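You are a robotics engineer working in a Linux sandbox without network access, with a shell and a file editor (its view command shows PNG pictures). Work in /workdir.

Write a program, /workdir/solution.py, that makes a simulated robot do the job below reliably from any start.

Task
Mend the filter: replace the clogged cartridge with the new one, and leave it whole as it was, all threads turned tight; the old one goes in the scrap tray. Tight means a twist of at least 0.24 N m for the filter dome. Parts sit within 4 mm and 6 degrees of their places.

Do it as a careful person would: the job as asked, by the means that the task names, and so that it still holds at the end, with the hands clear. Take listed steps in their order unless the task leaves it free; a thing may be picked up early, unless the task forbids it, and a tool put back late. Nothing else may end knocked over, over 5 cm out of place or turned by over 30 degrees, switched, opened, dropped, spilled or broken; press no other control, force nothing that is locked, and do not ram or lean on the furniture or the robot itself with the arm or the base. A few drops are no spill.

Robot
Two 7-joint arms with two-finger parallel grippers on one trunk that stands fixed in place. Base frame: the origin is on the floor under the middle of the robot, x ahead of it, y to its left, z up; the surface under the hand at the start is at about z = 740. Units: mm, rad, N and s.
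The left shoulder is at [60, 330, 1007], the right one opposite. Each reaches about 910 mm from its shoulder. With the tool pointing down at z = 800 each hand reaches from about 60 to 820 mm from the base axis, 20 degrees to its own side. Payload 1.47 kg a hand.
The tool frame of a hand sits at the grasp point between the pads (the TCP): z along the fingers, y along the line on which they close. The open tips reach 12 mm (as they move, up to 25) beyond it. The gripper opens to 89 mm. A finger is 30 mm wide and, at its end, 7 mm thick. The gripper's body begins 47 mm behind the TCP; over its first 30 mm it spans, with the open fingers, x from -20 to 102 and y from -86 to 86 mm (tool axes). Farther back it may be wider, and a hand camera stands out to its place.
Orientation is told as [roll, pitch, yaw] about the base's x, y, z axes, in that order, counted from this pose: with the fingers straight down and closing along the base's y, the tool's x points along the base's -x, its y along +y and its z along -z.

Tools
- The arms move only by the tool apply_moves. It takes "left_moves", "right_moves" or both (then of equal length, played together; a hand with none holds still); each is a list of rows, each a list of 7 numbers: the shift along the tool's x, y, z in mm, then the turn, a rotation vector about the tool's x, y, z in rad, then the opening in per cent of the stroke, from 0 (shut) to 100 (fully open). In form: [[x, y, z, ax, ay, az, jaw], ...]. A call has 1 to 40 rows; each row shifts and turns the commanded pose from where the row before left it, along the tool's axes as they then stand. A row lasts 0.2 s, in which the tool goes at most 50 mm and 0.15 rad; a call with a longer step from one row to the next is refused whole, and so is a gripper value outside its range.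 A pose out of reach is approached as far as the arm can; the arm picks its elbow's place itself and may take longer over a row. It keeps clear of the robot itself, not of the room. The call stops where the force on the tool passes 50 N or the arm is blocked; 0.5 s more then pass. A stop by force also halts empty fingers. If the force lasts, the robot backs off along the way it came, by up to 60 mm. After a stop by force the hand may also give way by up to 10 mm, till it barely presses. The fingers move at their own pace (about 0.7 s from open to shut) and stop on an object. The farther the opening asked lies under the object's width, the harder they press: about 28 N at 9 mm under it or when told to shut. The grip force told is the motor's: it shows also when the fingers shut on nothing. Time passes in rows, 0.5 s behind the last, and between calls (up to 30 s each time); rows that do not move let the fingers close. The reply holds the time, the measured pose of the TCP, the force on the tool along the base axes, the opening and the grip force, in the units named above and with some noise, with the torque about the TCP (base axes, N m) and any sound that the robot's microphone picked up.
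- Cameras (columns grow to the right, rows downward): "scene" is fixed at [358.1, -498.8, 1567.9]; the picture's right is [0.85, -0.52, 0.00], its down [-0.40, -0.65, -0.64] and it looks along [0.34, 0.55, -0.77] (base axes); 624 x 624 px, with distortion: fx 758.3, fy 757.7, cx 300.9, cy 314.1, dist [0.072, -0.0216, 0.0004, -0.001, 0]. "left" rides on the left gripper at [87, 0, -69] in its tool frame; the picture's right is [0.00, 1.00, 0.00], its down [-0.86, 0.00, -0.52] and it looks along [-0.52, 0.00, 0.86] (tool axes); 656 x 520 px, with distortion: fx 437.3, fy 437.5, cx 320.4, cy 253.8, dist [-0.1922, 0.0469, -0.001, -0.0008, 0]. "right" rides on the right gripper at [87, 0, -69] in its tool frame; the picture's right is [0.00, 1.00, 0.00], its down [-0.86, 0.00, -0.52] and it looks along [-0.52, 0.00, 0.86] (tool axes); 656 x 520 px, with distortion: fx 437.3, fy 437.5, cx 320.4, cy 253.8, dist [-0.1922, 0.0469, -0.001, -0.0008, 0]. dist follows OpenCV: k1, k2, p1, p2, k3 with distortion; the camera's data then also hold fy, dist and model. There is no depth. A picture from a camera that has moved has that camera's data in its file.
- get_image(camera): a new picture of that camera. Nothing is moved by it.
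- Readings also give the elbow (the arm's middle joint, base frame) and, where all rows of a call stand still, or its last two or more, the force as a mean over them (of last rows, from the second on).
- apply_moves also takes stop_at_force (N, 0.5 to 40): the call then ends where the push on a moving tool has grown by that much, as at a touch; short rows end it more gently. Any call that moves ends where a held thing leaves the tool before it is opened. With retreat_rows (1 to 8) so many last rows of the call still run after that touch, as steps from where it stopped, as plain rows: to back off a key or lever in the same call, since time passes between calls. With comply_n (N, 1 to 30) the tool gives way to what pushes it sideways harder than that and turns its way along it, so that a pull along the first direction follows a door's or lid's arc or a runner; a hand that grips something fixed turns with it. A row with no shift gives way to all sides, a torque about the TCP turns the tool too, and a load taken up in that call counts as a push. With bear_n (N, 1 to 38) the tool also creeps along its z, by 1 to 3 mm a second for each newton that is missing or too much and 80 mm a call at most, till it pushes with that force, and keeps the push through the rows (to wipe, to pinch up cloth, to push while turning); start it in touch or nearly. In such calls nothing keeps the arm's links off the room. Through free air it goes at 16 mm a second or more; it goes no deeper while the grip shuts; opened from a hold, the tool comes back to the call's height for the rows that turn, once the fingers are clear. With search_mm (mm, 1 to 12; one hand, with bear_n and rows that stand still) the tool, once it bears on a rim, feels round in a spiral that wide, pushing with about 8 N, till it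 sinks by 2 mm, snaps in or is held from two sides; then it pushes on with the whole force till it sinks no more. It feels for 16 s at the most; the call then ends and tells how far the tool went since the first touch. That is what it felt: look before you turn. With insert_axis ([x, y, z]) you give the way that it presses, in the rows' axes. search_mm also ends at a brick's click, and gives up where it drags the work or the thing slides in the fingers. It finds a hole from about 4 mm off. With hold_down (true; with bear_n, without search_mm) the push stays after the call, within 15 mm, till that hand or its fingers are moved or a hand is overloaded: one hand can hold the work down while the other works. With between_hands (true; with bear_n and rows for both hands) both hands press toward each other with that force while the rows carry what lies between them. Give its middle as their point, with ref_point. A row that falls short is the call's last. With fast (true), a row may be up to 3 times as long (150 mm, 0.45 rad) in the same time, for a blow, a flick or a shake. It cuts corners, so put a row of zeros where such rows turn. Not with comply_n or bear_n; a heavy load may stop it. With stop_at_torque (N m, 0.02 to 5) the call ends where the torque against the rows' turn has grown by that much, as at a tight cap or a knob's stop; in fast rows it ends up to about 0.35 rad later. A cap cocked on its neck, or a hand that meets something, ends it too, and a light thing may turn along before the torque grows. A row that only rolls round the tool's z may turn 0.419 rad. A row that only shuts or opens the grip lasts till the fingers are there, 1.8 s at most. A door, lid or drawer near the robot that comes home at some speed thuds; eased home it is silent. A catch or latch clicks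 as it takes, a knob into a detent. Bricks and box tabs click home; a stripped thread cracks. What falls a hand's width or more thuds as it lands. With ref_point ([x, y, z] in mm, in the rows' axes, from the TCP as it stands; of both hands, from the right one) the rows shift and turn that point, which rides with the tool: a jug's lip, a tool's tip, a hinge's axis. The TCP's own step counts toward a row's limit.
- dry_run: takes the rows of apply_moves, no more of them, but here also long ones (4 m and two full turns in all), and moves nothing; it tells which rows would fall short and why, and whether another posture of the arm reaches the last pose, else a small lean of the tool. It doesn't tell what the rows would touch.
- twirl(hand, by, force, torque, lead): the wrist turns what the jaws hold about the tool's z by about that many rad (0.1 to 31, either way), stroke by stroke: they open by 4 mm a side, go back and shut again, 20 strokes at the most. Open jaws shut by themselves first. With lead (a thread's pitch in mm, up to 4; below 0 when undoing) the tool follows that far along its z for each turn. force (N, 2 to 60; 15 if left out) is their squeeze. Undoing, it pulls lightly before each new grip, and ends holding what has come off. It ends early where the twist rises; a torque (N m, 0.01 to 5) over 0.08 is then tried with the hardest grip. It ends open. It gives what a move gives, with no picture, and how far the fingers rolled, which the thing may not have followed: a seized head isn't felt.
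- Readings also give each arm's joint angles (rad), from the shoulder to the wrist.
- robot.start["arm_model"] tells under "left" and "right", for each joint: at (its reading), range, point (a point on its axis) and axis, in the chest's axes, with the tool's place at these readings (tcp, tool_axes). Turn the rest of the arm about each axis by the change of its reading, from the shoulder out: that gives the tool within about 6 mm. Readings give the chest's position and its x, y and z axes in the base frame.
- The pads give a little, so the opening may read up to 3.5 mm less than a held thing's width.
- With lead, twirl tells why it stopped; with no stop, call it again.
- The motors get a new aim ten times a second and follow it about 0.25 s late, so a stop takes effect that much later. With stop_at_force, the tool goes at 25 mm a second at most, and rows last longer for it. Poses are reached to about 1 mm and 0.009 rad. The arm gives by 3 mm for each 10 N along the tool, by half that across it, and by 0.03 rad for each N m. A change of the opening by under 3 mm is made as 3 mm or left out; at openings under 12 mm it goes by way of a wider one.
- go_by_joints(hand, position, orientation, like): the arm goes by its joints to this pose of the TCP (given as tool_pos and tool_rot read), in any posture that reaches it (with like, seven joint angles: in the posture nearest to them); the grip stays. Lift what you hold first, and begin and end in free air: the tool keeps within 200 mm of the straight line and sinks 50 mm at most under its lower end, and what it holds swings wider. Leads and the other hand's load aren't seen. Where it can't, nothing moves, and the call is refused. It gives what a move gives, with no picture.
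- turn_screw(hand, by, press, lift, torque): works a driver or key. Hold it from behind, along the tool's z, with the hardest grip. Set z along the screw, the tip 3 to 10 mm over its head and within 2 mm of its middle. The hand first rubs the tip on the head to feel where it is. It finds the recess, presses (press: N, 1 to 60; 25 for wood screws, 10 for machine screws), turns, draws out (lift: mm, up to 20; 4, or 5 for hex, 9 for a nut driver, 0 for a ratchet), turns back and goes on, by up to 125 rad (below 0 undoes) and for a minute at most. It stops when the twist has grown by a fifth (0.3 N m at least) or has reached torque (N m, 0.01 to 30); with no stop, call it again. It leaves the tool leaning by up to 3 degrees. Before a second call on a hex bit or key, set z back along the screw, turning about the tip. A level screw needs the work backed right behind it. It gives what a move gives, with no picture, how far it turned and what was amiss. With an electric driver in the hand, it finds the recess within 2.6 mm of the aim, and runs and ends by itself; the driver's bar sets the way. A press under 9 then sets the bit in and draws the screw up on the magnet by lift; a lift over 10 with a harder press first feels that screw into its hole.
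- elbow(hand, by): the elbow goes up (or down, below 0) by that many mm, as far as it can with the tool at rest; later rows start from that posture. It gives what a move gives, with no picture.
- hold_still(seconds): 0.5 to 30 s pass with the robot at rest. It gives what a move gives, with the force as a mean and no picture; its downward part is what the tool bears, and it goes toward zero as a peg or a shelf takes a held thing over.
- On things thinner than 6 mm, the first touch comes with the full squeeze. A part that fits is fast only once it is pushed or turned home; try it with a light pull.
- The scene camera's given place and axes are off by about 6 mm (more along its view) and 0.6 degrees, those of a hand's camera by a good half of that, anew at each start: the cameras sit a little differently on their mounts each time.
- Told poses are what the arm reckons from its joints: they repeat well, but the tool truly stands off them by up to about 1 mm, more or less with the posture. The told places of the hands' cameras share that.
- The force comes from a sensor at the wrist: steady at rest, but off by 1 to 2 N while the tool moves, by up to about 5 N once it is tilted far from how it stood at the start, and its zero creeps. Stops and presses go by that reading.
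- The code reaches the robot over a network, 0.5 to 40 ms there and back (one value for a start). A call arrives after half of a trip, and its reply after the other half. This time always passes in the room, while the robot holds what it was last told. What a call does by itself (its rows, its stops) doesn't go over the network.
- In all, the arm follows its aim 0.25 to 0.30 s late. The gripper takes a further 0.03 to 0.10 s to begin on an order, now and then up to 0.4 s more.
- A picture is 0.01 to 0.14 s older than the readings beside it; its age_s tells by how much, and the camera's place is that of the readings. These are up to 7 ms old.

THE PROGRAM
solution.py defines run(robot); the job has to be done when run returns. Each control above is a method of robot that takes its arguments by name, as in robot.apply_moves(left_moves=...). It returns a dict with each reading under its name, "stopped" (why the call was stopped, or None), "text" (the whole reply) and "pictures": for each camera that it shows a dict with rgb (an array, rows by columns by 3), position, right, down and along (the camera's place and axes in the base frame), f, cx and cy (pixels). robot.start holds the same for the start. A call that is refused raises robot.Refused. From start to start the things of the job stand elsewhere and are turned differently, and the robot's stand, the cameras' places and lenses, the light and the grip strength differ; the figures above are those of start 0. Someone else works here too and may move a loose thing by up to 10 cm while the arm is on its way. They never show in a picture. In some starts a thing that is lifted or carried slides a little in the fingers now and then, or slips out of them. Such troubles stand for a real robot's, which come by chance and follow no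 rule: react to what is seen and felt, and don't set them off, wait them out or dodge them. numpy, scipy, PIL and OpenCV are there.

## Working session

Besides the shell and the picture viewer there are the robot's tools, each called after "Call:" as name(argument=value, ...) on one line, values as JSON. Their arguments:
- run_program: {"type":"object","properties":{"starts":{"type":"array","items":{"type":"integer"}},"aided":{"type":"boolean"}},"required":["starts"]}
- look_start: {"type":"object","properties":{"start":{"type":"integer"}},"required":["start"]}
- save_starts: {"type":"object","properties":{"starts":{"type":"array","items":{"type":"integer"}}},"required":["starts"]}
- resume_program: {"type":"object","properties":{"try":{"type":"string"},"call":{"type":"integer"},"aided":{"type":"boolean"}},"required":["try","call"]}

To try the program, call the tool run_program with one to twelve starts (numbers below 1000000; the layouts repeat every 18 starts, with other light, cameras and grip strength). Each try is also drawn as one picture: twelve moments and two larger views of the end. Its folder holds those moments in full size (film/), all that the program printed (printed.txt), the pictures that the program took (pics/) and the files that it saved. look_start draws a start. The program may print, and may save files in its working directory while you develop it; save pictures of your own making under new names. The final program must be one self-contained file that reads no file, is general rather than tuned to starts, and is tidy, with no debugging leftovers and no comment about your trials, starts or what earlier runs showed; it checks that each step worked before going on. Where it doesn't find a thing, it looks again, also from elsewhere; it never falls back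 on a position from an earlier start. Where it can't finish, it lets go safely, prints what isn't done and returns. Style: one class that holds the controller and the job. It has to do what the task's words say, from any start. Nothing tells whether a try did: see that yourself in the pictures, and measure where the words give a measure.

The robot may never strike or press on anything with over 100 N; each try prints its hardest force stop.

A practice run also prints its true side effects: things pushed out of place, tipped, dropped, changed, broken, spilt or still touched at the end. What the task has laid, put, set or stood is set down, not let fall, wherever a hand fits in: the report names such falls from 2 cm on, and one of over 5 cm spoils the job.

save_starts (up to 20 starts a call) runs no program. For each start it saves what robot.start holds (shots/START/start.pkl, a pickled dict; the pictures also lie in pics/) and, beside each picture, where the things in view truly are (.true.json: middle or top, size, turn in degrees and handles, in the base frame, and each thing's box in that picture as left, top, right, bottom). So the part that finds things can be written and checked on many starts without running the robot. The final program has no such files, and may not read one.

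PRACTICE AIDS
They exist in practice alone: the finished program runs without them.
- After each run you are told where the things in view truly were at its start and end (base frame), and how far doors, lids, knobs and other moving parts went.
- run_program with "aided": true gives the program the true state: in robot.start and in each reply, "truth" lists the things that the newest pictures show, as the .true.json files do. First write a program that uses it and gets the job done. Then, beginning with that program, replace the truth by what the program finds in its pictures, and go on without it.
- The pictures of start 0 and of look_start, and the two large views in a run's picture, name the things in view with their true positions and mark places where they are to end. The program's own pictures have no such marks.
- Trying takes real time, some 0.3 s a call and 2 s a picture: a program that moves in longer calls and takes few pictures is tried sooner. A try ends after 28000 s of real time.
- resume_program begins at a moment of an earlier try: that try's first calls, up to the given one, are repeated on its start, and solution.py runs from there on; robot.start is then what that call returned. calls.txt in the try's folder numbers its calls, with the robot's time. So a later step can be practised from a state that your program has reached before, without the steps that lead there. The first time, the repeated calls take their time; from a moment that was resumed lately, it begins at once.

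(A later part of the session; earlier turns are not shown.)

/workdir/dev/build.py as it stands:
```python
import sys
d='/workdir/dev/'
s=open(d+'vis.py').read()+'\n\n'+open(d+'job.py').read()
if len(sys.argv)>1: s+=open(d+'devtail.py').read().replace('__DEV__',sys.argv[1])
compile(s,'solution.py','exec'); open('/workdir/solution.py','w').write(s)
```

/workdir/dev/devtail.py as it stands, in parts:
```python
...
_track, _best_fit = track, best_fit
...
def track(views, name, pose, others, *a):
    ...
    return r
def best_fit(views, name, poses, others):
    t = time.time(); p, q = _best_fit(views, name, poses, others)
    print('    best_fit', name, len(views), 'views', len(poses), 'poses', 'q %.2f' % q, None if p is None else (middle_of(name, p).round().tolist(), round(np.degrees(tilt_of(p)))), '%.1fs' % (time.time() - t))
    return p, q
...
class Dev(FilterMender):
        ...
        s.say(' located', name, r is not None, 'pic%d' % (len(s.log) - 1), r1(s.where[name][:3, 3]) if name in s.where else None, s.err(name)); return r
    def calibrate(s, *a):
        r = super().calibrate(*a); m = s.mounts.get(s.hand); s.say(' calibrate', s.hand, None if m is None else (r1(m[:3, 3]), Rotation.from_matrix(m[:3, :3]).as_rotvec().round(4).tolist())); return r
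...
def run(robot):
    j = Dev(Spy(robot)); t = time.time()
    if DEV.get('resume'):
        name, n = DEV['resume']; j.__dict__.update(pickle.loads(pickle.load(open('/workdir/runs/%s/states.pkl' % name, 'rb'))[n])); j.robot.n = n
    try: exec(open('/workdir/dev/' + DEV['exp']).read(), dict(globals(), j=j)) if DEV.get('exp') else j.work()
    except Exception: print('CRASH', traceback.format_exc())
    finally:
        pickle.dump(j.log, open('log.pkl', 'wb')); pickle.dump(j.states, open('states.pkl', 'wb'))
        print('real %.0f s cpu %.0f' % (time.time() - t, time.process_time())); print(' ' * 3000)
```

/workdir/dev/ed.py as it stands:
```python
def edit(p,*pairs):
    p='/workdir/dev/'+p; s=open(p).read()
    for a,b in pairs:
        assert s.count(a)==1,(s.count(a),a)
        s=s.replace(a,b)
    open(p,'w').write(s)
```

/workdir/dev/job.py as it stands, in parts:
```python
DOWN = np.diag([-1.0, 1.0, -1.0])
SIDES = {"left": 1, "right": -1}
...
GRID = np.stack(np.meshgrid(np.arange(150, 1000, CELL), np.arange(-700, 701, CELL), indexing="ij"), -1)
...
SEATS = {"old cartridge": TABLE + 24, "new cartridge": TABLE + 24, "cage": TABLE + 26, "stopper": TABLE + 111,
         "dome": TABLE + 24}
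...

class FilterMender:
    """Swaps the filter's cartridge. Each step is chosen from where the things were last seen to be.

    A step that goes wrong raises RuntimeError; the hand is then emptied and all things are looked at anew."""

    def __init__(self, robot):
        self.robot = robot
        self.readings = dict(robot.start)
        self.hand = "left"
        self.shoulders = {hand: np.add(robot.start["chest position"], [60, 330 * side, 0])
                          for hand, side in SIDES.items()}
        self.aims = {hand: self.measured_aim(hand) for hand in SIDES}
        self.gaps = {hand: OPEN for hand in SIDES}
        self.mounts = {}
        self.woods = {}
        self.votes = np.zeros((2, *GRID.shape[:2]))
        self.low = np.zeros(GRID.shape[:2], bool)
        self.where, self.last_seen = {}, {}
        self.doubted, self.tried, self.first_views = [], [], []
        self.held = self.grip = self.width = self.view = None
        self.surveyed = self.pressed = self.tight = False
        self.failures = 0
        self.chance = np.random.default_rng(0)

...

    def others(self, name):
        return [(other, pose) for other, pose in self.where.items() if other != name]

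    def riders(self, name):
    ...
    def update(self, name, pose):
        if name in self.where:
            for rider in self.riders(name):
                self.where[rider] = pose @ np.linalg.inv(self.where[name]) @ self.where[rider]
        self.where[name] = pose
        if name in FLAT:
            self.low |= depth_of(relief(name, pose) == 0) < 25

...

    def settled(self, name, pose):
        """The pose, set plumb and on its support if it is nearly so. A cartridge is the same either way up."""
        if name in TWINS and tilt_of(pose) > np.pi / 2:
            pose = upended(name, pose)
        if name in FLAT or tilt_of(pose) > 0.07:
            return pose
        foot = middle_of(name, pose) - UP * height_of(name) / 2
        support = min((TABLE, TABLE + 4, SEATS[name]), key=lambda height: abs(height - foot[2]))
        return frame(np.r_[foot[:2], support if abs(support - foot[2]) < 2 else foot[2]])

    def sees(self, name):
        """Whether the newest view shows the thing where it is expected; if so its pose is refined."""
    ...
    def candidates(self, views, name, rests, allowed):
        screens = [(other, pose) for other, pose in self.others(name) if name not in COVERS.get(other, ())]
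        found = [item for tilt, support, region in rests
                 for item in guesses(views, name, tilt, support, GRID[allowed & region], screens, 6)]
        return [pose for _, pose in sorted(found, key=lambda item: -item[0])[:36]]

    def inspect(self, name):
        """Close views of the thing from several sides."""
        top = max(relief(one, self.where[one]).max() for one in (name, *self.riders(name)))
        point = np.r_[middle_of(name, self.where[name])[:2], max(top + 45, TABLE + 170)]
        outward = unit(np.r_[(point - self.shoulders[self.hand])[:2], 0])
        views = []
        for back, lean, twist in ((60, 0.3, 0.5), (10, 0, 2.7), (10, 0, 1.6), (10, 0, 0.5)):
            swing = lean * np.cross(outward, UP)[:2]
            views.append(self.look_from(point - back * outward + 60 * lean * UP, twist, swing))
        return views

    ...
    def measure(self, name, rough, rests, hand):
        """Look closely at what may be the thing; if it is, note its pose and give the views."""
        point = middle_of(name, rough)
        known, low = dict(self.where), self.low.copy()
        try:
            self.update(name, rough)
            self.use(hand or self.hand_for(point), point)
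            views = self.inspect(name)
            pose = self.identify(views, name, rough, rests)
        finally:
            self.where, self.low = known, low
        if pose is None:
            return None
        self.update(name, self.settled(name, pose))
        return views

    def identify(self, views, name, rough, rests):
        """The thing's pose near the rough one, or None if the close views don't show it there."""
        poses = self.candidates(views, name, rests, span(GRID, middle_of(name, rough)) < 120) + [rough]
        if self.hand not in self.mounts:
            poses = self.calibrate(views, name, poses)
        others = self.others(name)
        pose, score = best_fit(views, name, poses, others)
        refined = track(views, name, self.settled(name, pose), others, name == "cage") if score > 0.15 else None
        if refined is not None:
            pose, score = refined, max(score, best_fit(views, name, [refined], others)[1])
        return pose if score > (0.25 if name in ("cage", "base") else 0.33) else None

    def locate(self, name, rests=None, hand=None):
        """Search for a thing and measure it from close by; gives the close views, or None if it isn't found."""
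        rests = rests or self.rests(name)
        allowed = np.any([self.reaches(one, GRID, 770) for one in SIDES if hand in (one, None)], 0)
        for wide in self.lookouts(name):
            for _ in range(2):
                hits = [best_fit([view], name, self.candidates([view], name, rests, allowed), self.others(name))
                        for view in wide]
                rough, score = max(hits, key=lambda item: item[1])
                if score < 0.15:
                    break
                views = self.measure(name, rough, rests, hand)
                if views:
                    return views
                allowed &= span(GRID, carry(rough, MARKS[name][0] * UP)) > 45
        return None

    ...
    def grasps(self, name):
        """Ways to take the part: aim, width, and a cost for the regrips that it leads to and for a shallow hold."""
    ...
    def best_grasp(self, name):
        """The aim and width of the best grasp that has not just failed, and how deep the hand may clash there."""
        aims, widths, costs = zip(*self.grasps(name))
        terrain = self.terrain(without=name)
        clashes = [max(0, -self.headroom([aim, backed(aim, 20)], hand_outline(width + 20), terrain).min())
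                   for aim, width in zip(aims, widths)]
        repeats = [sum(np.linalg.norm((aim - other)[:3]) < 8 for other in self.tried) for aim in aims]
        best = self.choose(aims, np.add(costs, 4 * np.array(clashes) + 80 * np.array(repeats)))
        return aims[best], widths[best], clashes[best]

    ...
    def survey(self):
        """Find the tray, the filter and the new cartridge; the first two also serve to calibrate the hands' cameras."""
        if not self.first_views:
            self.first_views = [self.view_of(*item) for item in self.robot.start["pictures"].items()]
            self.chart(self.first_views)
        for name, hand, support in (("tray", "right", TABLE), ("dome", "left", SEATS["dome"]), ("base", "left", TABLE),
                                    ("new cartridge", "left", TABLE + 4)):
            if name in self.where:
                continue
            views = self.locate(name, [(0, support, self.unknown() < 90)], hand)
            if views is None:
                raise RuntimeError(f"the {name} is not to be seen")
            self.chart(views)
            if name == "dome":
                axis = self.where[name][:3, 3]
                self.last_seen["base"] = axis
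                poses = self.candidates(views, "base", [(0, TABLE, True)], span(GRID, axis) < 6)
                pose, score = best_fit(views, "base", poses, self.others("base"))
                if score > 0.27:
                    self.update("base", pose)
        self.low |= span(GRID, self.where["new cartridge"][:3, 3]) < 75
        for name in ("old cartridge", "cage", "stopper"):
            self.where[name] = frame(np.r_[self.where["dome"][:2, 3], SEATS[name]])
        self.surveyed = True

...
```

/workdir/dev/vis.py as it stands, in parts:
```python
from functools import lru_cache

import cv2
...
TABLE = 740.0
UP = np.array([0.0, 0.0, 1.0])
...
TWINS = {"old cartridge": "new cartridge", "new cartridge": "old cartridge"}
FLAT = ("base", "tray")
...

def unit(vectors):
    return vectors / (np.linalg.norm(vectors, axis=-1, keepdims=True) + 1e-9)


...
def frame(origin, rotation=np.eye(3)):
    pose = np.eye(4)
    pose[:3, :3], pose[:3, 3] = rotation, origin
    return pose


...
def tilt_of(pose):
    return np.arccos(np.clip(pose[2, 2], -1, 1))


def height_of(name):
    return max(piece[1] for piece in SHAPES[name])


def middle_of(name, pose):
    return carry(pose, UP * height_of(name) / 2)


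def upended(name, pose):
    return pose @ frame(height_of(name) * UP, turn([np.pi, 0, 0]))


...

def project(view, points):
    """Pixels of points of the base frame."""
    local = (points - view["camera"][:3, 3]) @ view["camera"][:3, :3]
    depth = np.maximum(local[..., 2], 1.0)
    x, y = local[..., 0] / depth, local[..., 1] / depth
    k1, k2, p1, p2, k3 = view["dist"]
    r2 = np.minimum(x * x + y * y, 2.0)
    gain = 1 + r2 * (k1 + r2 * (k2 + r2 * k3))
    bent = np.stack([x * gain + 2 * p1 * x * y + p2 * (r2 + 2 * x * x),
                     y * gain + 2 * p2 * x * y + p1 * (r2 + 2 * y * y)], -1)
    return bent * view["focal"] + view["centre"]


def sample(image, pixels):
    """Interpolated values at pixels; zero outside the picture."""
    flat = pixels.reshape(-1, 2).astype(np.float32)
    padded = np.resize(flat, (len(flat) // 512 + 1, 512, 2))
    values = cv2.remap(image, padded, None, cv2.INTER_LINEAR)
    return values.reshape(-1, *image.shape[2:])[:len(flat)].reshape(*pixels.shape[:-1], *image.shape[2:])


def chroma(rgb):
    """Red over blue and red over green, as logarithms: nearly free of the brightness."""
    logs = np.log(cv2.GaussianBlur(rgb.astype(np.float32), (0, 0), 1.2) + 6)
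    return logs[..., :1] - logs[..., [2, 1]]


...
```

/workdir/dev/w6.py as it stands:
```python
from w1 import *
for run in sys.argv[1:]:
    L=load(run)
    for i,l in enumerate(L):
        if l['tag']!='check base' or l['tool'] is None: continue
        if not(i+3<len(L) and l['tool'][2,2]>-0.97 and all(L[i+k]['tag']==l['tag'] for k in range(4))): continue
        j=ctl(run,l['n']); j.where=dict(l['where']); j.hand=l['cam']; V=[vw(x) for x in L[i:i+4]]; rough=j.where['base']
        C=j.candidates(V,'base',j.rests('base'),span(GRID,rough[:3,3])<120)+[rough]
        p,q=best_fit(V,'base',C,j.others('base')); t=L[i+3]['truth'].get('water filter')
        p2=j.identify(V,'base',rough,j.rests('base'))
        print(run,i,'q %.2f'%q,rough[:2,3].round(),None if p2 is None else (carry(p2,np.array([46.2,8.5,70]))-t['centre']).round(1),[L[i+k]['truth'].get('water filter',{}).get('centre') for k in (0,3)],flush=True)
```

```bash
cd /workdir/dev && cat > e_.py <<'E'
from ed import edit
edit('job.py',
('''        others = self.others(name)
        pose, score = best_fit(views, name, poses, others)
        refined = track(views, name, self.settled(name, pose), others, name == "cage") if score > 0.15 else None
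        if refined is not None:
            pose, score = refined, max(score, best_fit(views, name, [refined], others)[1])
        return pose if score > (0.25 if name in ("cage", "base") else 0.33) else None
''','''        pose, score = self.best_of(views, name, poses)
        if score > 0.15:
            refined = track(views, name, self.settled(name, pose), self.others(name, pose), name == "cage")
            if refined is not None:
                pose, score = refined, max(score, self.best_of(views, name, [refined])[1])
        return pose if score > (0.25 if name == "cage" else 0.33) else None
'''),
('''    def others(self, name):
        return [(other, pose) for other, pose in self.where.items() if other != name]
''','''    def others(self, name, moved_to=None):
        """The other things with their poses; with moved_to, as they would be if this thing had gone there."""
        riders = [] if moved_to is None else self.riders(name)
        return [(other, moved_to @ np.linalg.inv(self.where[name]) @ pose if other in riders else pose)
                for other, pose in self.where.items() if other != name]
'''),
('''        if name in self.where:
            for rider in self.riders(name):
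                self.where[rider] = pose @ np.linalg.inv(self.where[name]) @ self.where[rider]
        self.where[name] = pose
''','''        self.where.update([*self.others(name, pose), (name, pose)])
'''),
('''    def inspect(self, name):
''','''    def best_of(self, views, name, poses):
        fits = [best_fit(views, name, [pose], self.others(name, pose)) for pose in poses]
        return max(fits, key=lambda item: item[1], default=(None, 0.0))

    def inspect(self, name):
'''),
('''                hits = [best_fit([view], name, self.candidates([view], name, rests, allowed), self.others(name))
                        for view in wide]
''','''                hits = [self.best_of([view], name, self.candidates([view], name, rests, allowed)) for view in wide]
'''),
('''                pose, score = best_fit(views, "base", poses, self.others("base"))
''','''                pose, score = self.best_of(views, "base", poses)
'''),
('''            views = self.inspect(name)
            pose = self.identify(views, name, rough, rests)
        finally:
            self.where, self.low = known, low
        if pose is None:
''','''            views = self.inspect(name)
        finally:
            self.where, self.low = known, low
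        pose = self.identify(views, name, rough, rests)
        if pose is None:
'''))
edit('devtail.py',('''def best_fit(views, name, poses, others):
    t = time.time(); p, q = _best_fit(views, name, poses, others)
    print(''','''def report(views, name, poses, p, q, t):
    print('''),('''    def calibrate(s, *a):''','''    def best_of(s, views, name, poses):
        t = time.time(); return report(views, name, poses, *super().best_of(views, name, poses), t)
    def calibrate(s, *a):'''),
('''j.robot.n = n
''','''j.robot.n = n; j.tried = []
'''))
E
python3 e_.py; sed -i 's/p,q=best_fit(V,.base.,C,j.others(.base.))/p,q=j.best_of(V,"base",C)/' w6.py; python3 w6.py 036_start78 036_start76 036_start75 | cut -c1-90; cd ..;  python3 dev/build.py "dict(verbose=1,resume=('036_start79',124),cap=400,until='mount cage')"
```

```text
036_start78 81 q 0.49 [571.  72.] [ 1.2  0.4 -0.6] [[598.0, 32.0, 810.0], [598.0, 32.0, 81
036_start78 85 q 0.35 [593.  23.] [-18.  -13.6  -0.2] [[598.0, 32.0, 810.0], [617.0, 46.0,
036_start78 90 q 0.54 [611.  93.] [ 0.9 -0.  -0.6] [[617.0, 46.0, 810.0], [617.0, 46.0, 81
036_start78 94 q 0.31 [665.  88.] [ 2.6 -1.1 -0.4] [[617.0, 46.0, 810.0], [615.0, 47.0, 81
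036_start78 100 q 0.17 [598. 248.] None [[615.0, 47.0, 810.0], [615.0, 47.0, 810.0]]
036_start78 104 q 0.18 [616. 196.] None [[615.0, 47.0, 810.0], [615.0, 47.0, 810.0]]
036_start76 68 q 0.40 [711.  12.] [-18.1 -10.2  -5.4] [[715.0, 23.0, 810.0], [733.0, 34.0,
036_start76 72 q 0.57 [687.  61.] [ 0.4  1.  -0.5] [[723.0, 30.0, 810.0], [723.0, 30.0, 81
036_start76 77 q 0.25 [767.  46.] None [[723.0, 30.0, 810.0], [724.0, 39.0, 810.0]]
036_start76 81 q 0.47 [722.  76.] [ 0.4  0.6 -0.5] [[724.0, 39.0, 810.0], [724.0, 39.0, 81
036_start76 86 q 0.15 [764. 274.] None [[724.0, 39.0, 810.0], [724.0, 39.0, 810.0]]
036_start76 90 q 0.13 [713. 291.] None [[724.0, 39.0, 810.0], [724.0, 39.0, 810.0]]
036_start76 98 q 0.28 [749. 145.] None [[724.0, 39.0, 810.0], [724.0, 39.0, 810.0]]
036_start76 102 q 0.19 [691. 108.] None [[724.0, 39.0, 810.0], [698.0, 34.0, 819.0]]
036_start75 20 q 0.53 [545.  84.] [ 0.5  1.1 -0.6] [[565.0, 40.0, 810.0], [565.0, 40.0, 81
```

Call:
resume_program(try="036_start79", call=124, aided=true)

```text
start 79: the program ran to its end; ended at 399 s after 60 calls; force stops 0; side effects: none; picture: runs/037_start79/film.png
truly, at the start (base frame, mm): water filter middle [591.0, -65.0, 810.0], turned -85.0 degrees; new cartridge middle [630.0, 330.0, 794.0], turned 61.0 degrees; cartridge cage middle [578.0, -19.0, 816.0], turned -85.0 degrees; sealing stopper middle [578.0, -19.0, 865.0], turned -85.0 degrees; filter dome middle [578.0, -19.0, 841.0], turned -85.0 degrees; clogged cartridge middle [578.0, -19.0, 814.0], turned -85.0 degrees; scrap top [573.0, -300.0, 744.0], turned -92.0 degrees; scrap tray middle [573.0, -300.0, 760.0], turned -92.0 degrees; bottom letter boxes door middle [547.0, -606.0, 1070.0], turned to 0.0 degrees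 (shut 0.0, open 105.0); network plug middle [566.0, -438.0, 746.0], turned 90.0 degrees
truly, at the end (base frame, mm): water filter middle [591.0, -65.0, 810.0], turned -85.0 degrees; new cartridge middle [579.0, -19.0, 814.0], turned 154.0 degrees; cartridge cage middle [416.0, -40.0, 790.0], turned -96.0 degrees; sealing stopper middle [415.0, -40.0, 839.0], turned -96.0 degrees; filter dome middle [580.0, 146.0, 816.0], turned -71.0 degrees; clogged cartridge middle [573.0, -301.0, 794.0], turned -112.0 degrees; scrap top [573.0, -300.0, 744.0], turned -92.0 degrees; bottom letter boxes door middle [547.0, -606.0, 1070.0], turned to 0.0 degrees (shut 0.0, open 105.0); scrap tray middle [573.0, -300.0, 760.0], turned -92.0 degrees; network plug middle [566.0, -438.0, 746.0], turned 90.0 degrees; network plug middle [566.0, -482.0, 746.0], turned 90.0 degrees; power plug middle [568.0, -538.0, 745.0], turned 90.0 degrees; power plug middle [568.0, -582.0, 745.0], turned 90.0 degrees; blue network lead middle [698.0, -460.0, 743.0]; black power lead middle [698.0, -560.0, 742.0]
truly, parts that move: bottom letter boxes door turns from 0 (shut) to 105 (open) degrees: 0 at the start, 0 to 0 on the way, 0 at the end
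```

```bash
cd /workdir && cd dev && awk 'length>120 {print FILENAME":"FNR": "$0}' vis.py job.py; python3 - <<'E'
import re,ast
s=open('vis.py').read()+open('job.py').read()
t=ast.parse(s)
names=[n.name for n in ast.walk(t) if isinstance(n,ast.FunctionDef)]+[x.id for n in t.body if isinstance(n,ast.Assign) for tg in n.targets for x in ast.walk(tg) if isinstance(x,ast.Name)]
print([n for n in names if len(re.findall(r'\b%s\b'%n,s))<2])
for f in ast.walk(t):
    if isinstance(f,ast.FunctionDef):
        st={x.id for x in ast.walk(f) if isinstance(x,ast.Name) and isinstance(x.ctx,ast.Store)}|{a.arg for a in f.args.args}
        ld={x.id for x in ast.walk(f) if isinstance(x,ast.Name) and isinstance(x.ctx,ast.Load)}
        if st-ld-{'_'}: print(f.name,st-ld-{'_'})
attrs=set(re.findall(r'self\.(\w+)',s)); print([a for a in attrs if len(re.findall(r'\b%s\b'%a,s))<3 and a not in names])
E
```

```text
job.py:367:             self.woods[camera] = np.median(sample(chroma(picture["rgb"]), pixels[sample(view["clear"], pixels) > 0.9]), 0)
job.py:669:         """Take the gripped dome off its thread. If it only sits on the thread's start, it jams unless turned in first."""
['run', '__init__']
settled {'self'}
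['chance']
```

```bash
cd /workdir/dev && cat > e_.py <<'E'
from ed import edit
edit('vis.py',
('''from functools import lru_cache
''','''"""Mends the water filter: dome and cage off, clogged cartridge to the tray, new one in, cage on, dome on and tight.

Things are found by fitting models of their shapes to the hand cameras' pictures. Units: mm, rad and N."""
from functools import lru_cache
'''),
('''def unit(vectors):
''','''# ---- Geometry

def unit(vectors):
'''),
('''def project(view, points):
''','''# ---- Finding things in pictures

def project(view, points):
'''))
edit('job.py',
('''DOWN = np.diag''','''# ---- The hands, the table and the plan of the job

DOWN = np.diag'''),
('''            self.woods[camera] = np.median(sample(chroma(picture["rgb"]), pixels[sample(view["clear"], pixels) > 0.9]), 0)
''','''            shown = pixels[sample(view["clear"], pixels) > 0.9]
            self.woods[camera] = np.median(sample(chroma(picture["rgb"]), shown), 0)
'''),
('''        """Take the gripped dome off its thread. If it only sits on the thread's start, it jams unless turned in first."""
''','''        """Take the gripped dome off its thread; if it only rests on the thread, it is first turned in a little."""
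'''),
('''    def settled(self, name, pose):
        """The pose, set plumb and on its support if it is nearly so. A cartridge is the same either way up."""
        if name in TWINS and tilt_of(pose) > np.pi / 2:
            pose = upended(name, pose)
        if name in FLAT or tilt_of(pose) > 0.07:
            return pose
        foot = middle_of(name, pose) - UP * height_of(name) / 2
        support = min((TABLE, TABLE + 4, SEATS[name]), key=lambda height: abs(height - foot[2]))
        return frame(np.r_[foot[:2], support if abs(support - foot[2]) < 2 else foot[2]])

''',''),
('''class FilterMender:
''','''def settled(name, pose):
    """The pose, set plumb and on its support if it is nearly so. A cartridge is the same either way up."""
    if name in TWINS and tilt_of(pose) > np.pi / 2:
        pose = upended(name, pose)
    if name in FLAT or tilt_of(pose) > 0.07:
        return pose
    foot = middle_of(name, pose) - UP * height_of(name) / 2
    support = min((TABLE, TABLE + 4, SEATS[name]), key=lambda height: abs(height - foot[2]))
    return frame(np.r_[foot[:2], support if abs(support - foot[2]) < 2 else foot[2]])


class FilterMender:
'''),
('''        aims, widths, costs = zip(*self.grasps(name))
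''','''        grasps = list(self.grasps(name))
        if not grasps:
            raise RuntimeError(f"the {name} lies so that it can't be gripped")
        aims, widths, costs = zip(*grasps)
'''),
('''        self.mounts = {}
        self.woods = {}
        self.votes = np.zeros((2, *GRID.shape[:2]))
        self.low = np.zeros(GRID.shape[:2], bool)
        self.where, self.last_seen = {}, {}
        self.doubted, self.tried, self.first_views = [], [], []
        self.held = self.grip = self.width = self.view = None
        self.surveyed = self.pressed = self.tight = False
        self.failures = 0
''','''        self.mounts = {}  # for each camera: the correction of its told place
        self.woods = {}  # for each camera: the table's chroma
        self.first_views, self.view = [], None
        self.votes = np.zeros((2, *GRID.shape[:2]))  # for each cell: how often seen, how often as bare table
        self.low = np.zeros(GRID.shape[:2], bool)  # the cells round the base, the tray and the dish
        self.where = {}  # the pose of each thing that is not lost
        self.last_seen = {}
        self.doubted = []  # the things to look at before the next step
        self.tried = []  # the grasps that have failed since the last good one
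        self.held = self.grip = self.width = None  # the part in the hand, its pose there and its width
        self.surveyed = self.pressed = self.tight = False
        self.failures = 0
'''))
s=open('job.py').read().replace('self.settled(','settled('); open('job.py','w').write(s)
E
python3 e_.py; awk 'length>120 {print FILENAME":"FNR}' vis.py job.py; cd ..; python3 dev/build.py; wc solution.py; grep -n "print(\|open(\|truth" solution.py; cp solution.py dev/final_1.py
```

```text
 1428  9038 71130 solution.py
1386:                print("Could not set the part aside:", problem)
1415:                print("Trouble:", problem)
1421:            print("Could not withdraw:", problem)
1424:        print("Not done: " + "; ".join(undone) if undone else "The filter is mended.")
```

Call:
run_program(starts=[100,101,102,103,104,105])

```text
start 100: the program ran to its end; ended at 452 s after 182 calls; force stops 0; side effects: none; picture: runs/038_start100/film.png
truly, at the start (base frame, mm): water filter middle [570.0, 23.0, 810.0], turned -98.0 degrees; new cartridge middle [608.0, 265.0, 794.0], turned 112.0 degrees; cartridge cage middle [568.0, 70.0, 816.0], turned -98.0 degrees; filter dome middle [568.0, 70.0, 841.0], turned -98.0 degrees; clogged cartridge middle [568.0, 70.0, 814.0], turned -98.0 degrees; scrap top [648.0, -257.0, 744.0], turned -91.0 degrees; scrap tray middle [648.0, -257.0, 760.0], turned -91.0 degrees; network plug middle [566.0, -438.0, 746.0], turned 90.0 degrees
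truly, at the end (base frame, mm): water filter middle [570.0, 24.0, 810.0], turned -98.0 degrees; new cartridge middle [569.0, 71.0, 814.0], turned 91.0 degrees; cartridge cage middle [568.0, 71.0, 816.0], turned -99.0 degrees; filter dome middle [568.0, 71.0, 841.0], turned 90.0 degrees; clogged cartridge middle [648.0, -256.0, 794.0], turned -129.0 degrees; scrap top [648.0, -257.0, 744.0], turned -91.0 degrees; network plug middle [566.0, -438.0, 746.0], turned 90.0 degrees; network plug middle [566.0, -482.0, 746.0], turned 90.0 degrees; power plug middle [568.0, -538.0, 745.0], turned 90.0 degrees; scrap tray middle [648.0, -257.0, 760.0], turned -91.0 degrees; power plug middle [568.0, -582.0, 745.0], turned 90.0 degrees; blue network lead middle [698.0, -460.0, 743.0]; steel dish middle [608.0, 265.0, 745.0], turned -68.0 degrees; black power lead middle [698.0, -560.0, 742.0]
The filter is mended.

start 101: the program ran to its end; ended at 445 s after 189 calls; force stops 0; side effects: none; picture: runs/038_start101/film.png
truly, at the start (base frame, mm): water filter middle [530.0, -31.0, 810.0], turned -148.0 degrees; new cartridge middle [600.0, 260.0, 794.0], turned 99.0 degrees; cartridge cage middle [564.0, 1.0, 816.0], turned -148.0 degrees; filter dome middle [564.0, 1.0, 841.0], turned -148.0 degrees; clogged cartridge middle [564.0, 1.0, 814.0], turned -148.0 degrees; scrap top [564.0, -277.0, 744.0], turned -118.0 degrees; scrap tray middle [564.0, -277.0, 760.0], turned -118.0 degrees; steel dish middle [600.0, 260.0, 745.0], turned -81.0 degrees
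truly, at the end (base frame, mm): water filter middle [530.0, -30.0, 810.0], turned -148.0 degrees; new cartridge middle [564.0, 1.0, 814.0], turned 72.0 degrees; cartridge cage middle [565.0, 1.0, 816.0], turned -148.0 degrees; sealing stopper middle [565.0, 1.0, 865.0], turned -147.0 degrees; filter dome middle [565.0, 2.0, 841.0], turned 40.0 degrees; clogged cartridge middle [566.0, -277.0, 794.0], turned -175.0 degrees; scrap top [565.0, -277.0, 744.0], turned -118.0 degrees; scrap tray middle [565.0, -277.0, 760.0], turned -118.0 degrees; bottom letter boxes door middle [547.0, -656.0, 1070.0], turned to 0.0 degrees (shut 0.0, open 105.0); network plug middle [566.0, -488.0, 746.0], turned 90.0 degrees; network plug middle [566.0, -532.0, 746.0], turned 90.0 degrees; power plug middle [568.0, -588.0, 745.0], turned 90.0 degrees; steel dish middle [600.0, 260.0, 745.0], turned -81.0 degrees; blue network lead middle [698.0, -510.0, 743.0]; power plug middle [568.0, -632.0, 745.0], turned 90.0 degrees; filter leaflet middle [832.0, -164.0, 873.0], turned -95.0 degrees
truly, parts that move: bottom letter boxes door turns from 0 (shut) to 105 (open) degrees: 0 at the start, 0 to 0 on the way, 0 at the end
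The filter is mended.

start 102: the program ran to its end; ended at 518 s after 214 calls; force stops 0; side effects: none; picture: runs/038_start102/film.png
truly, at the start (base frame, mm): water filter middle [524.0, 28.0, 810.0], turned -86.0 degrees; new cartridge middle [617.0, 332.0, 794.0], turned 88.0 degrees; cartridge cage middle [512.0, 74.0, 816.0], turned -86.0 degrees; filter dome middle [512.0, 74.0, 841.0], turned -86.0 degrees; clogged cartridge middle [512.0, 74.0, 814.0], turned -86.0 degrees; scrap top [623.0, -263.0, 744.0], turned -79.0 degrees; steel dish middle [617.0, 332.0, 745.0], turned -92.0 degrees
truly, at the end (base frame, mm): water filter middle [524.0, 28.0, 810.0], turned -86.0 degrees; new cartridge middle [512.0, 74.0, 814.0], turned 92.0 degrees; cartridge cage middle [512.0, 74.0, 816.0], turned -81.0 degrees; filter dome middle [512.0, 74.0, 841.0], turned 46.0 degrees; clogged cartridge middle [624.0, -263.0, 794.0], turned -108.0 degrees; scrap top [623.0, -263.0, 744.0], turned -79.0 degrees; bottom letter boxes door middle [547.0, -556.0, 1070.0], turned to 0.0 degrees (shut 0.0, open 105.0); network plug middle [566.0, -388.0, 746.0], turned 90.0 degrees; network plug middle [566.0, -432.0, 746.0], turned 90.0 degrees; power plug middle [568.0, -488.0, 745.0], turned 90.0 degrees; power plug middle [568.0, -532.0, 745.0], turned 90.0 degrees; scrap tray middle [623.0, -263.0, 760.0], turned -79.0 degrees; blue network lead middle [698.0, -410.0, 743.0]; black power lead middle [698.0, -510.0, 742.0]; steel dish middle [617.0, 332.0, 745.0], turned -92.0 degrees
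truly, parts that move: bottom letter boxes door turns from 0 (shut) to 105 (open) degrees: 0 at the start, 0 to 0 on the way, 0 at the end
Trouble: the dome slipped out of the fingers
The filter is mended.

start 103: the program ran to its end; ended at 492 s after 219 calls; force stops 0; side effects: none; picture: runs/038_start103/film.png
truly, at the start (base frame, mm): water filter middle [683.0, 115.0, 810.0], turned -111.0 degrees; new cartridge middle [579.0, 395.0, 794.0], turned 74.0 degrees; cartridge cage middle [692.0, 162.0, 816.0], turned -111.0 degrees; sealing stopper middle [692.0, 162.0, 865.0], turned -111.0 degrees; filter dome middle [692.0, 162.0, 841.0], turned -111.0 degrees; clogged cartridge middle [692.0, 162.0, 814.0], turned -111.0 degrees; scrap top [627.0, -145.0, 744.0], turned -97.0 degrees; steel dish middle [579.0, 395.0, 745.0], turned -106.0 degrees; scrap tray middle [627.0, -145.0, 760.0], turned -97.0 degrees; network plug middle [566.0, -338.0, 746.0], turned 90.0 degrees
truly, at the end (base frame, mm): water filter middle [683.0, 116.0, 810.0], turned -111.0 degrees; new cartridge middle [692.0, 162.0, 814.0], turned 51.0 degrees; cartridge cage middle [691.0, 162.0, 816.0], turned -110.0 degrees; filter dome middle [692.0, 162.0, 841.0], turned 96.0 degrees; clogged cartridge middle [629.0, -145.0, 794.0], turned -176.0 degrees; scrap top [627.0, -145.0, 744.0], turned -97.0 degrees; network plug middle [566.0, -338.0, 746.0], turned 90.0 degrees; network plug middle [566.0, -382.0, 746.0], turned 90.0 degrees; scrap tray middle [627.0, -145.0, 760.0], turned -97.0 degrees; power plug middle [568.0, -438.0, 745.0], turned 90.0 degrees; power plug middle [568.0, -482.0, 745.0], turned 90.0 degrees; blue network lead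 middle [698.0, -360.0, 743.0]; steel dish middle [579.0, 395.0, 745.0], turned -106.0 degrees; black power lead middle [698.0, -460.0, 742.0]
The filter is mended.

start 104: the program ran to its end; ended at 728 s after 329 calls; force stops 0; side effects: none; picture: runs/038_start104/film.png
truly, at the start (base frame, mm): water filter middle [691.0, 67.0, 810.0], turned -94.0 degrees; new cartridge middle [697.0, 292.0, 794.0], turned 78.0 degrees; cartridge cage middle [686.0, 114.0, 816.0], turned -94.0 degrees; sealing stopper middle [686.0, 114.0, 865.0], turned -94.0 degrees; filter dome middle [686.0, 114.0, 841.0], turned -94.0 degrees; clogged cartridge middle [686.0, 114.0, 814.0], turned -94.0 degrees; scrap top [722.0, -229.0, 744.0], turned -93.0 degrees; steel dish middle [697.0, 292.0, 745.0], turned -102.0 degrees; teal t-shirt middle [680.0, 583.0, 781.0], its own corners (two of the hem, then the upper outer ends) [[744.0, 583.0, 746.0], [683.0, 580.0, 746.0], [645.0, 677.0, 746.0], [730.0, 502.0, 746.0]], the middle of its top edge [605.0, 612.0, 751.0], 18% lying open
truly, at the end (base frame, mm): water filter middle [691.0, 67.0, 810.0], turned -94.0 degrees; new cartridge middle [686.0, 114.0, 814.0], turned 79.0 degrees; cartridge cage middle [686.0, 113.0, 816.0], turned -111.0 degrees; filter dome middle [686.0, 114.0, 841.0], turned 94.0 degrees; clogged cartridge middle [722.0, -229.0, 794.0], turned 161.0 degrees; scrap top [722.0, -229.0, 744.0], turned -93.0 degrees; network plug middle [616.0, -388.0, 746.0], turned 90.0 degrees; network plug middle [616.0, -432.0, 746.0], turned 90.0 degrees; power plug middle [618.0, -488.0, 745.0], turned 90.0 degrees; power plug middle [618.0, -532.0, 745.0], turned 90.0 degrees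; scrap tray middle [722.0, -229.0, 760.0], turned -93.0 degrees; blue network lead middle [748.0, -410.0, 743.0]; steel dish middle [697.0, 292.0, 745.0], turned -102.0 degrees; black power lead middle [748.0, -510.0, 742.0]
Trouble: the old cartridge slipped out of the fingers
Trouble: the dome slipped out of the fingers
The filter is mended.

start 105: the program ran to its end; ended at 485 s after 208 calls; force stops 0; side effects: none; picture: runs/038_start105/film.png
truly, at the start (base frame, mm): water filter middle [635.0, -3.0, 810.0], turned -142.0 degrees; new cartridge middle [683.0, 214.0, 794.0], turned 67.0 degrees; cartridge cage middle [666.0, 32.0, 816.0], turned -142.0 degrees; filter dome middle [666.0, 32.0, 841.0], turned -142.0 degrees; clogged cartridge middle [666.0, 32.0, 814.0], turned -142.0 degrees; scrap top [726.0, -272.0, 744.0], turned -99.0 degrees
truly, at the end (base frame, mm): water filter middle [635.0, -4.0, 810.0], turned -144.0 degrees; new cartridge middle [666.0, 29.0, 814.0], turned 50.0 degrees; cartridge cage middle [666.0, 29.0, 816.0], turned -143.0 degrees; filter dome middle [667.0, 30.0, 841.0], turned 64.0 degrees; clogged cartridge middle [727.0, -273.0, 794.0], turned 161.0 degrees; scrap top [726.0, -272.0, 744.0], turned -99.0 degrees; network plug middle [666.0, -488.0, 746.0], turned 90.0 degrees; scrap tray middle [726.0, -272.0, 760.0], turned -99.0 degrees; network plug middle [666.0, -532.0, 746.0], turned 90.0 degrees; steel dish middle [683.0, 214.0, 745.0], turned -113.0 degrees; power plug middle [668.0, -588.0, 745.0], turned 90.0 degrees
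The filter is mended.
```

View /workdir/runs/038_start104/film.png

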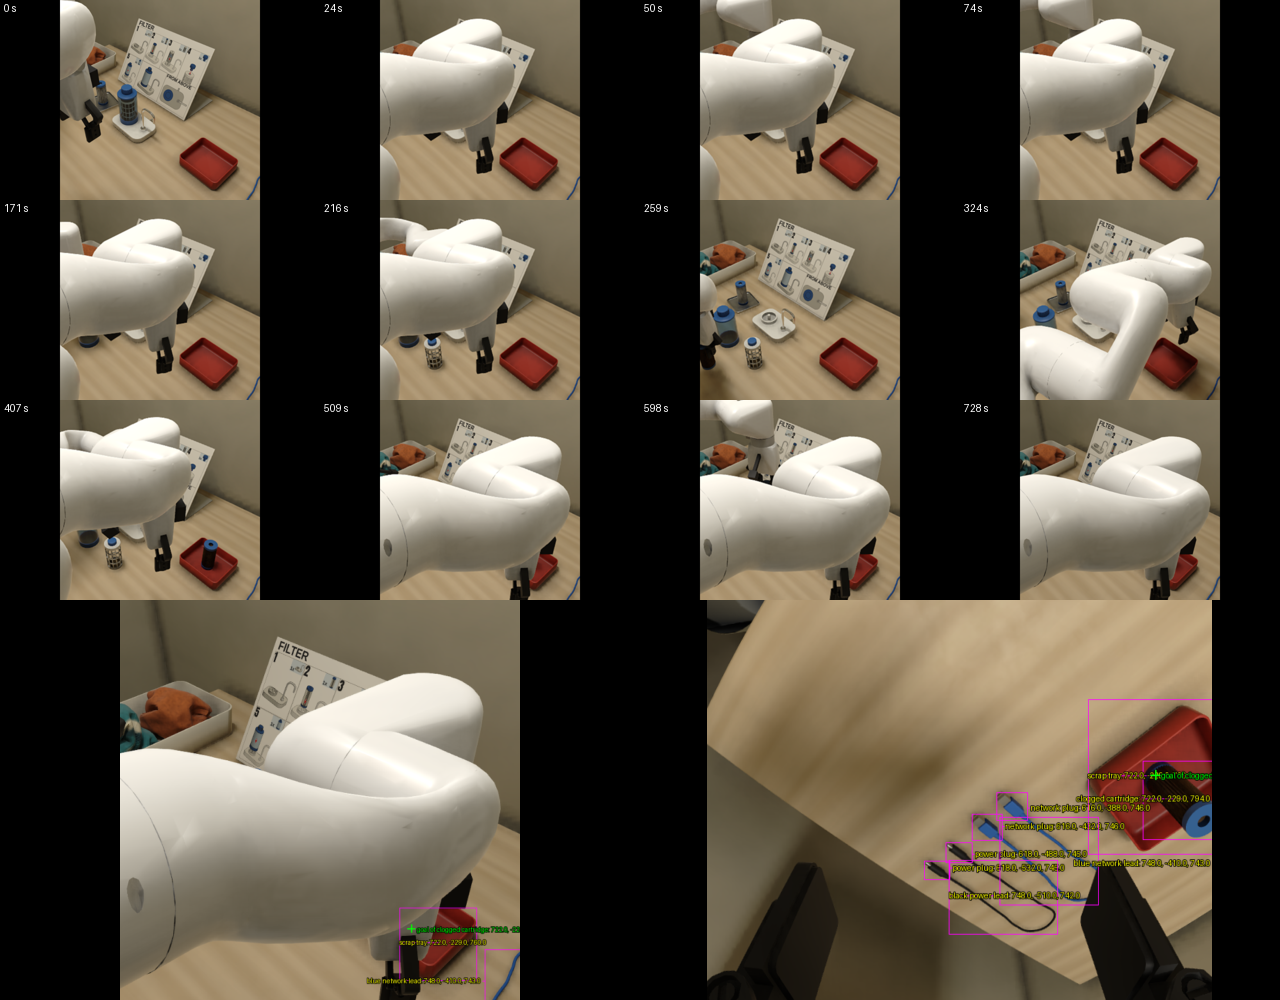

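```bash
cd /workdir; ls runs/038_start100 runs/038_start100/film; ls runs/038_start100/pics | tail -14; tail -32 runs/038_start100/calls.txt | cut -c1-200; cat dev/mont.py
```

```text
runs/038_start100:
calls.txt
film
film.png
pics
printed.txt
solution.py

runs/038_start100/film:
00_0s.png
01_24s.png
02_45s.png
03_57s.png
04_145s.png
05_174s.png
06_207s.png
07_251s.png
08_299s.png
09_336s.png
10_401s.png
11_452s.png
155_left.json
155_left.png
159_left.json
159_left.png
162_left.json
162_left.png
170_left.json
170_left.png
172_left.json
172_left.png
175_left.json
175_left.png
210_left.json
210_left.png
151 337.3 s apply_moves
152 338.5 s apply_moves
153 339.6 s apply_moves
154 341.0 s apply_moves
155 354.7 s apply_moves
156 356.5 s apply_moves
157 363.7 s apply_moves
158 365.2 s apply_moves
159 378.2 s apply_moves
160 380.0 s apply_moves
161 387.1 s apply_moves
162 388.7 s apply_moves
163 401.2 s apply_moves
164 403.0 s apply_moves
165 410.2 s apply_moves
166 411.7 s apply_moves
167 423.1 s apply_moves
168 424.5 s apply_moves
169 430.6 s apply_moves
170 432.2 s apply_moves
171 433.3 s apply_moves
172 434.5 s apply_moves
173 435.6 s apply_moves
174 436.8 s apply_moves
175 437.9 s apply_moves
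176 439.1 s apply_moves
177 440.2 s apply_moves
178 441.6 s apply_moves
179 443.1 s apply_moves
180 444.7 s apply_moves
181 444.7 s get_image
182 452.4 s apply_moves
import sys,cv2,numpy as np
# mont.py out cols scale files...
out,cols,sc=sys.argv[1],int(sys.argv[2]),float(sys.argv[3])
ims=[]
for f in sys.argv[4:]:
    im=cv2.imread(f); im=cv2.resize(im,None,fx=sc,fy=sc,interpolation=cv2.INTER_AREA if sc<1 else cv2.INTER_CUBIC)
    cv2.putText(im,f.split('/')[-1][:-4],(4,14),0,.5,(0,255,255),1); ims.append(im)
H=max(i.shape[0] for i in ims);W=max(i.shape[1] for i in ims)
rows=(len(ims)+cols-1)//cols
M=np.zeros((rows*H,cols*W,3),np.uint8)
for k,i in enumerate(ims): M[k//cols*H:k//cols*H+i.shape[0],k%cols*W:k%cols*W+i.shape[1]]=i
cv2.imwrite(out,M)
```

```bash
cd /workdir && cmp solution.py dev/final_1.py && wc -l solution.py && ls runs | tail -20
```

```text
1428 solution.py
033_start69
033_start70
033_start71
033_start72
033_start73
034_start70
035_start70
036_start74
036_start75
036_start76
036_start77
036_start78
036_start79
037_start79
038_start100
038_start101
038_start102
038_start103
038_start104
038_start105
```

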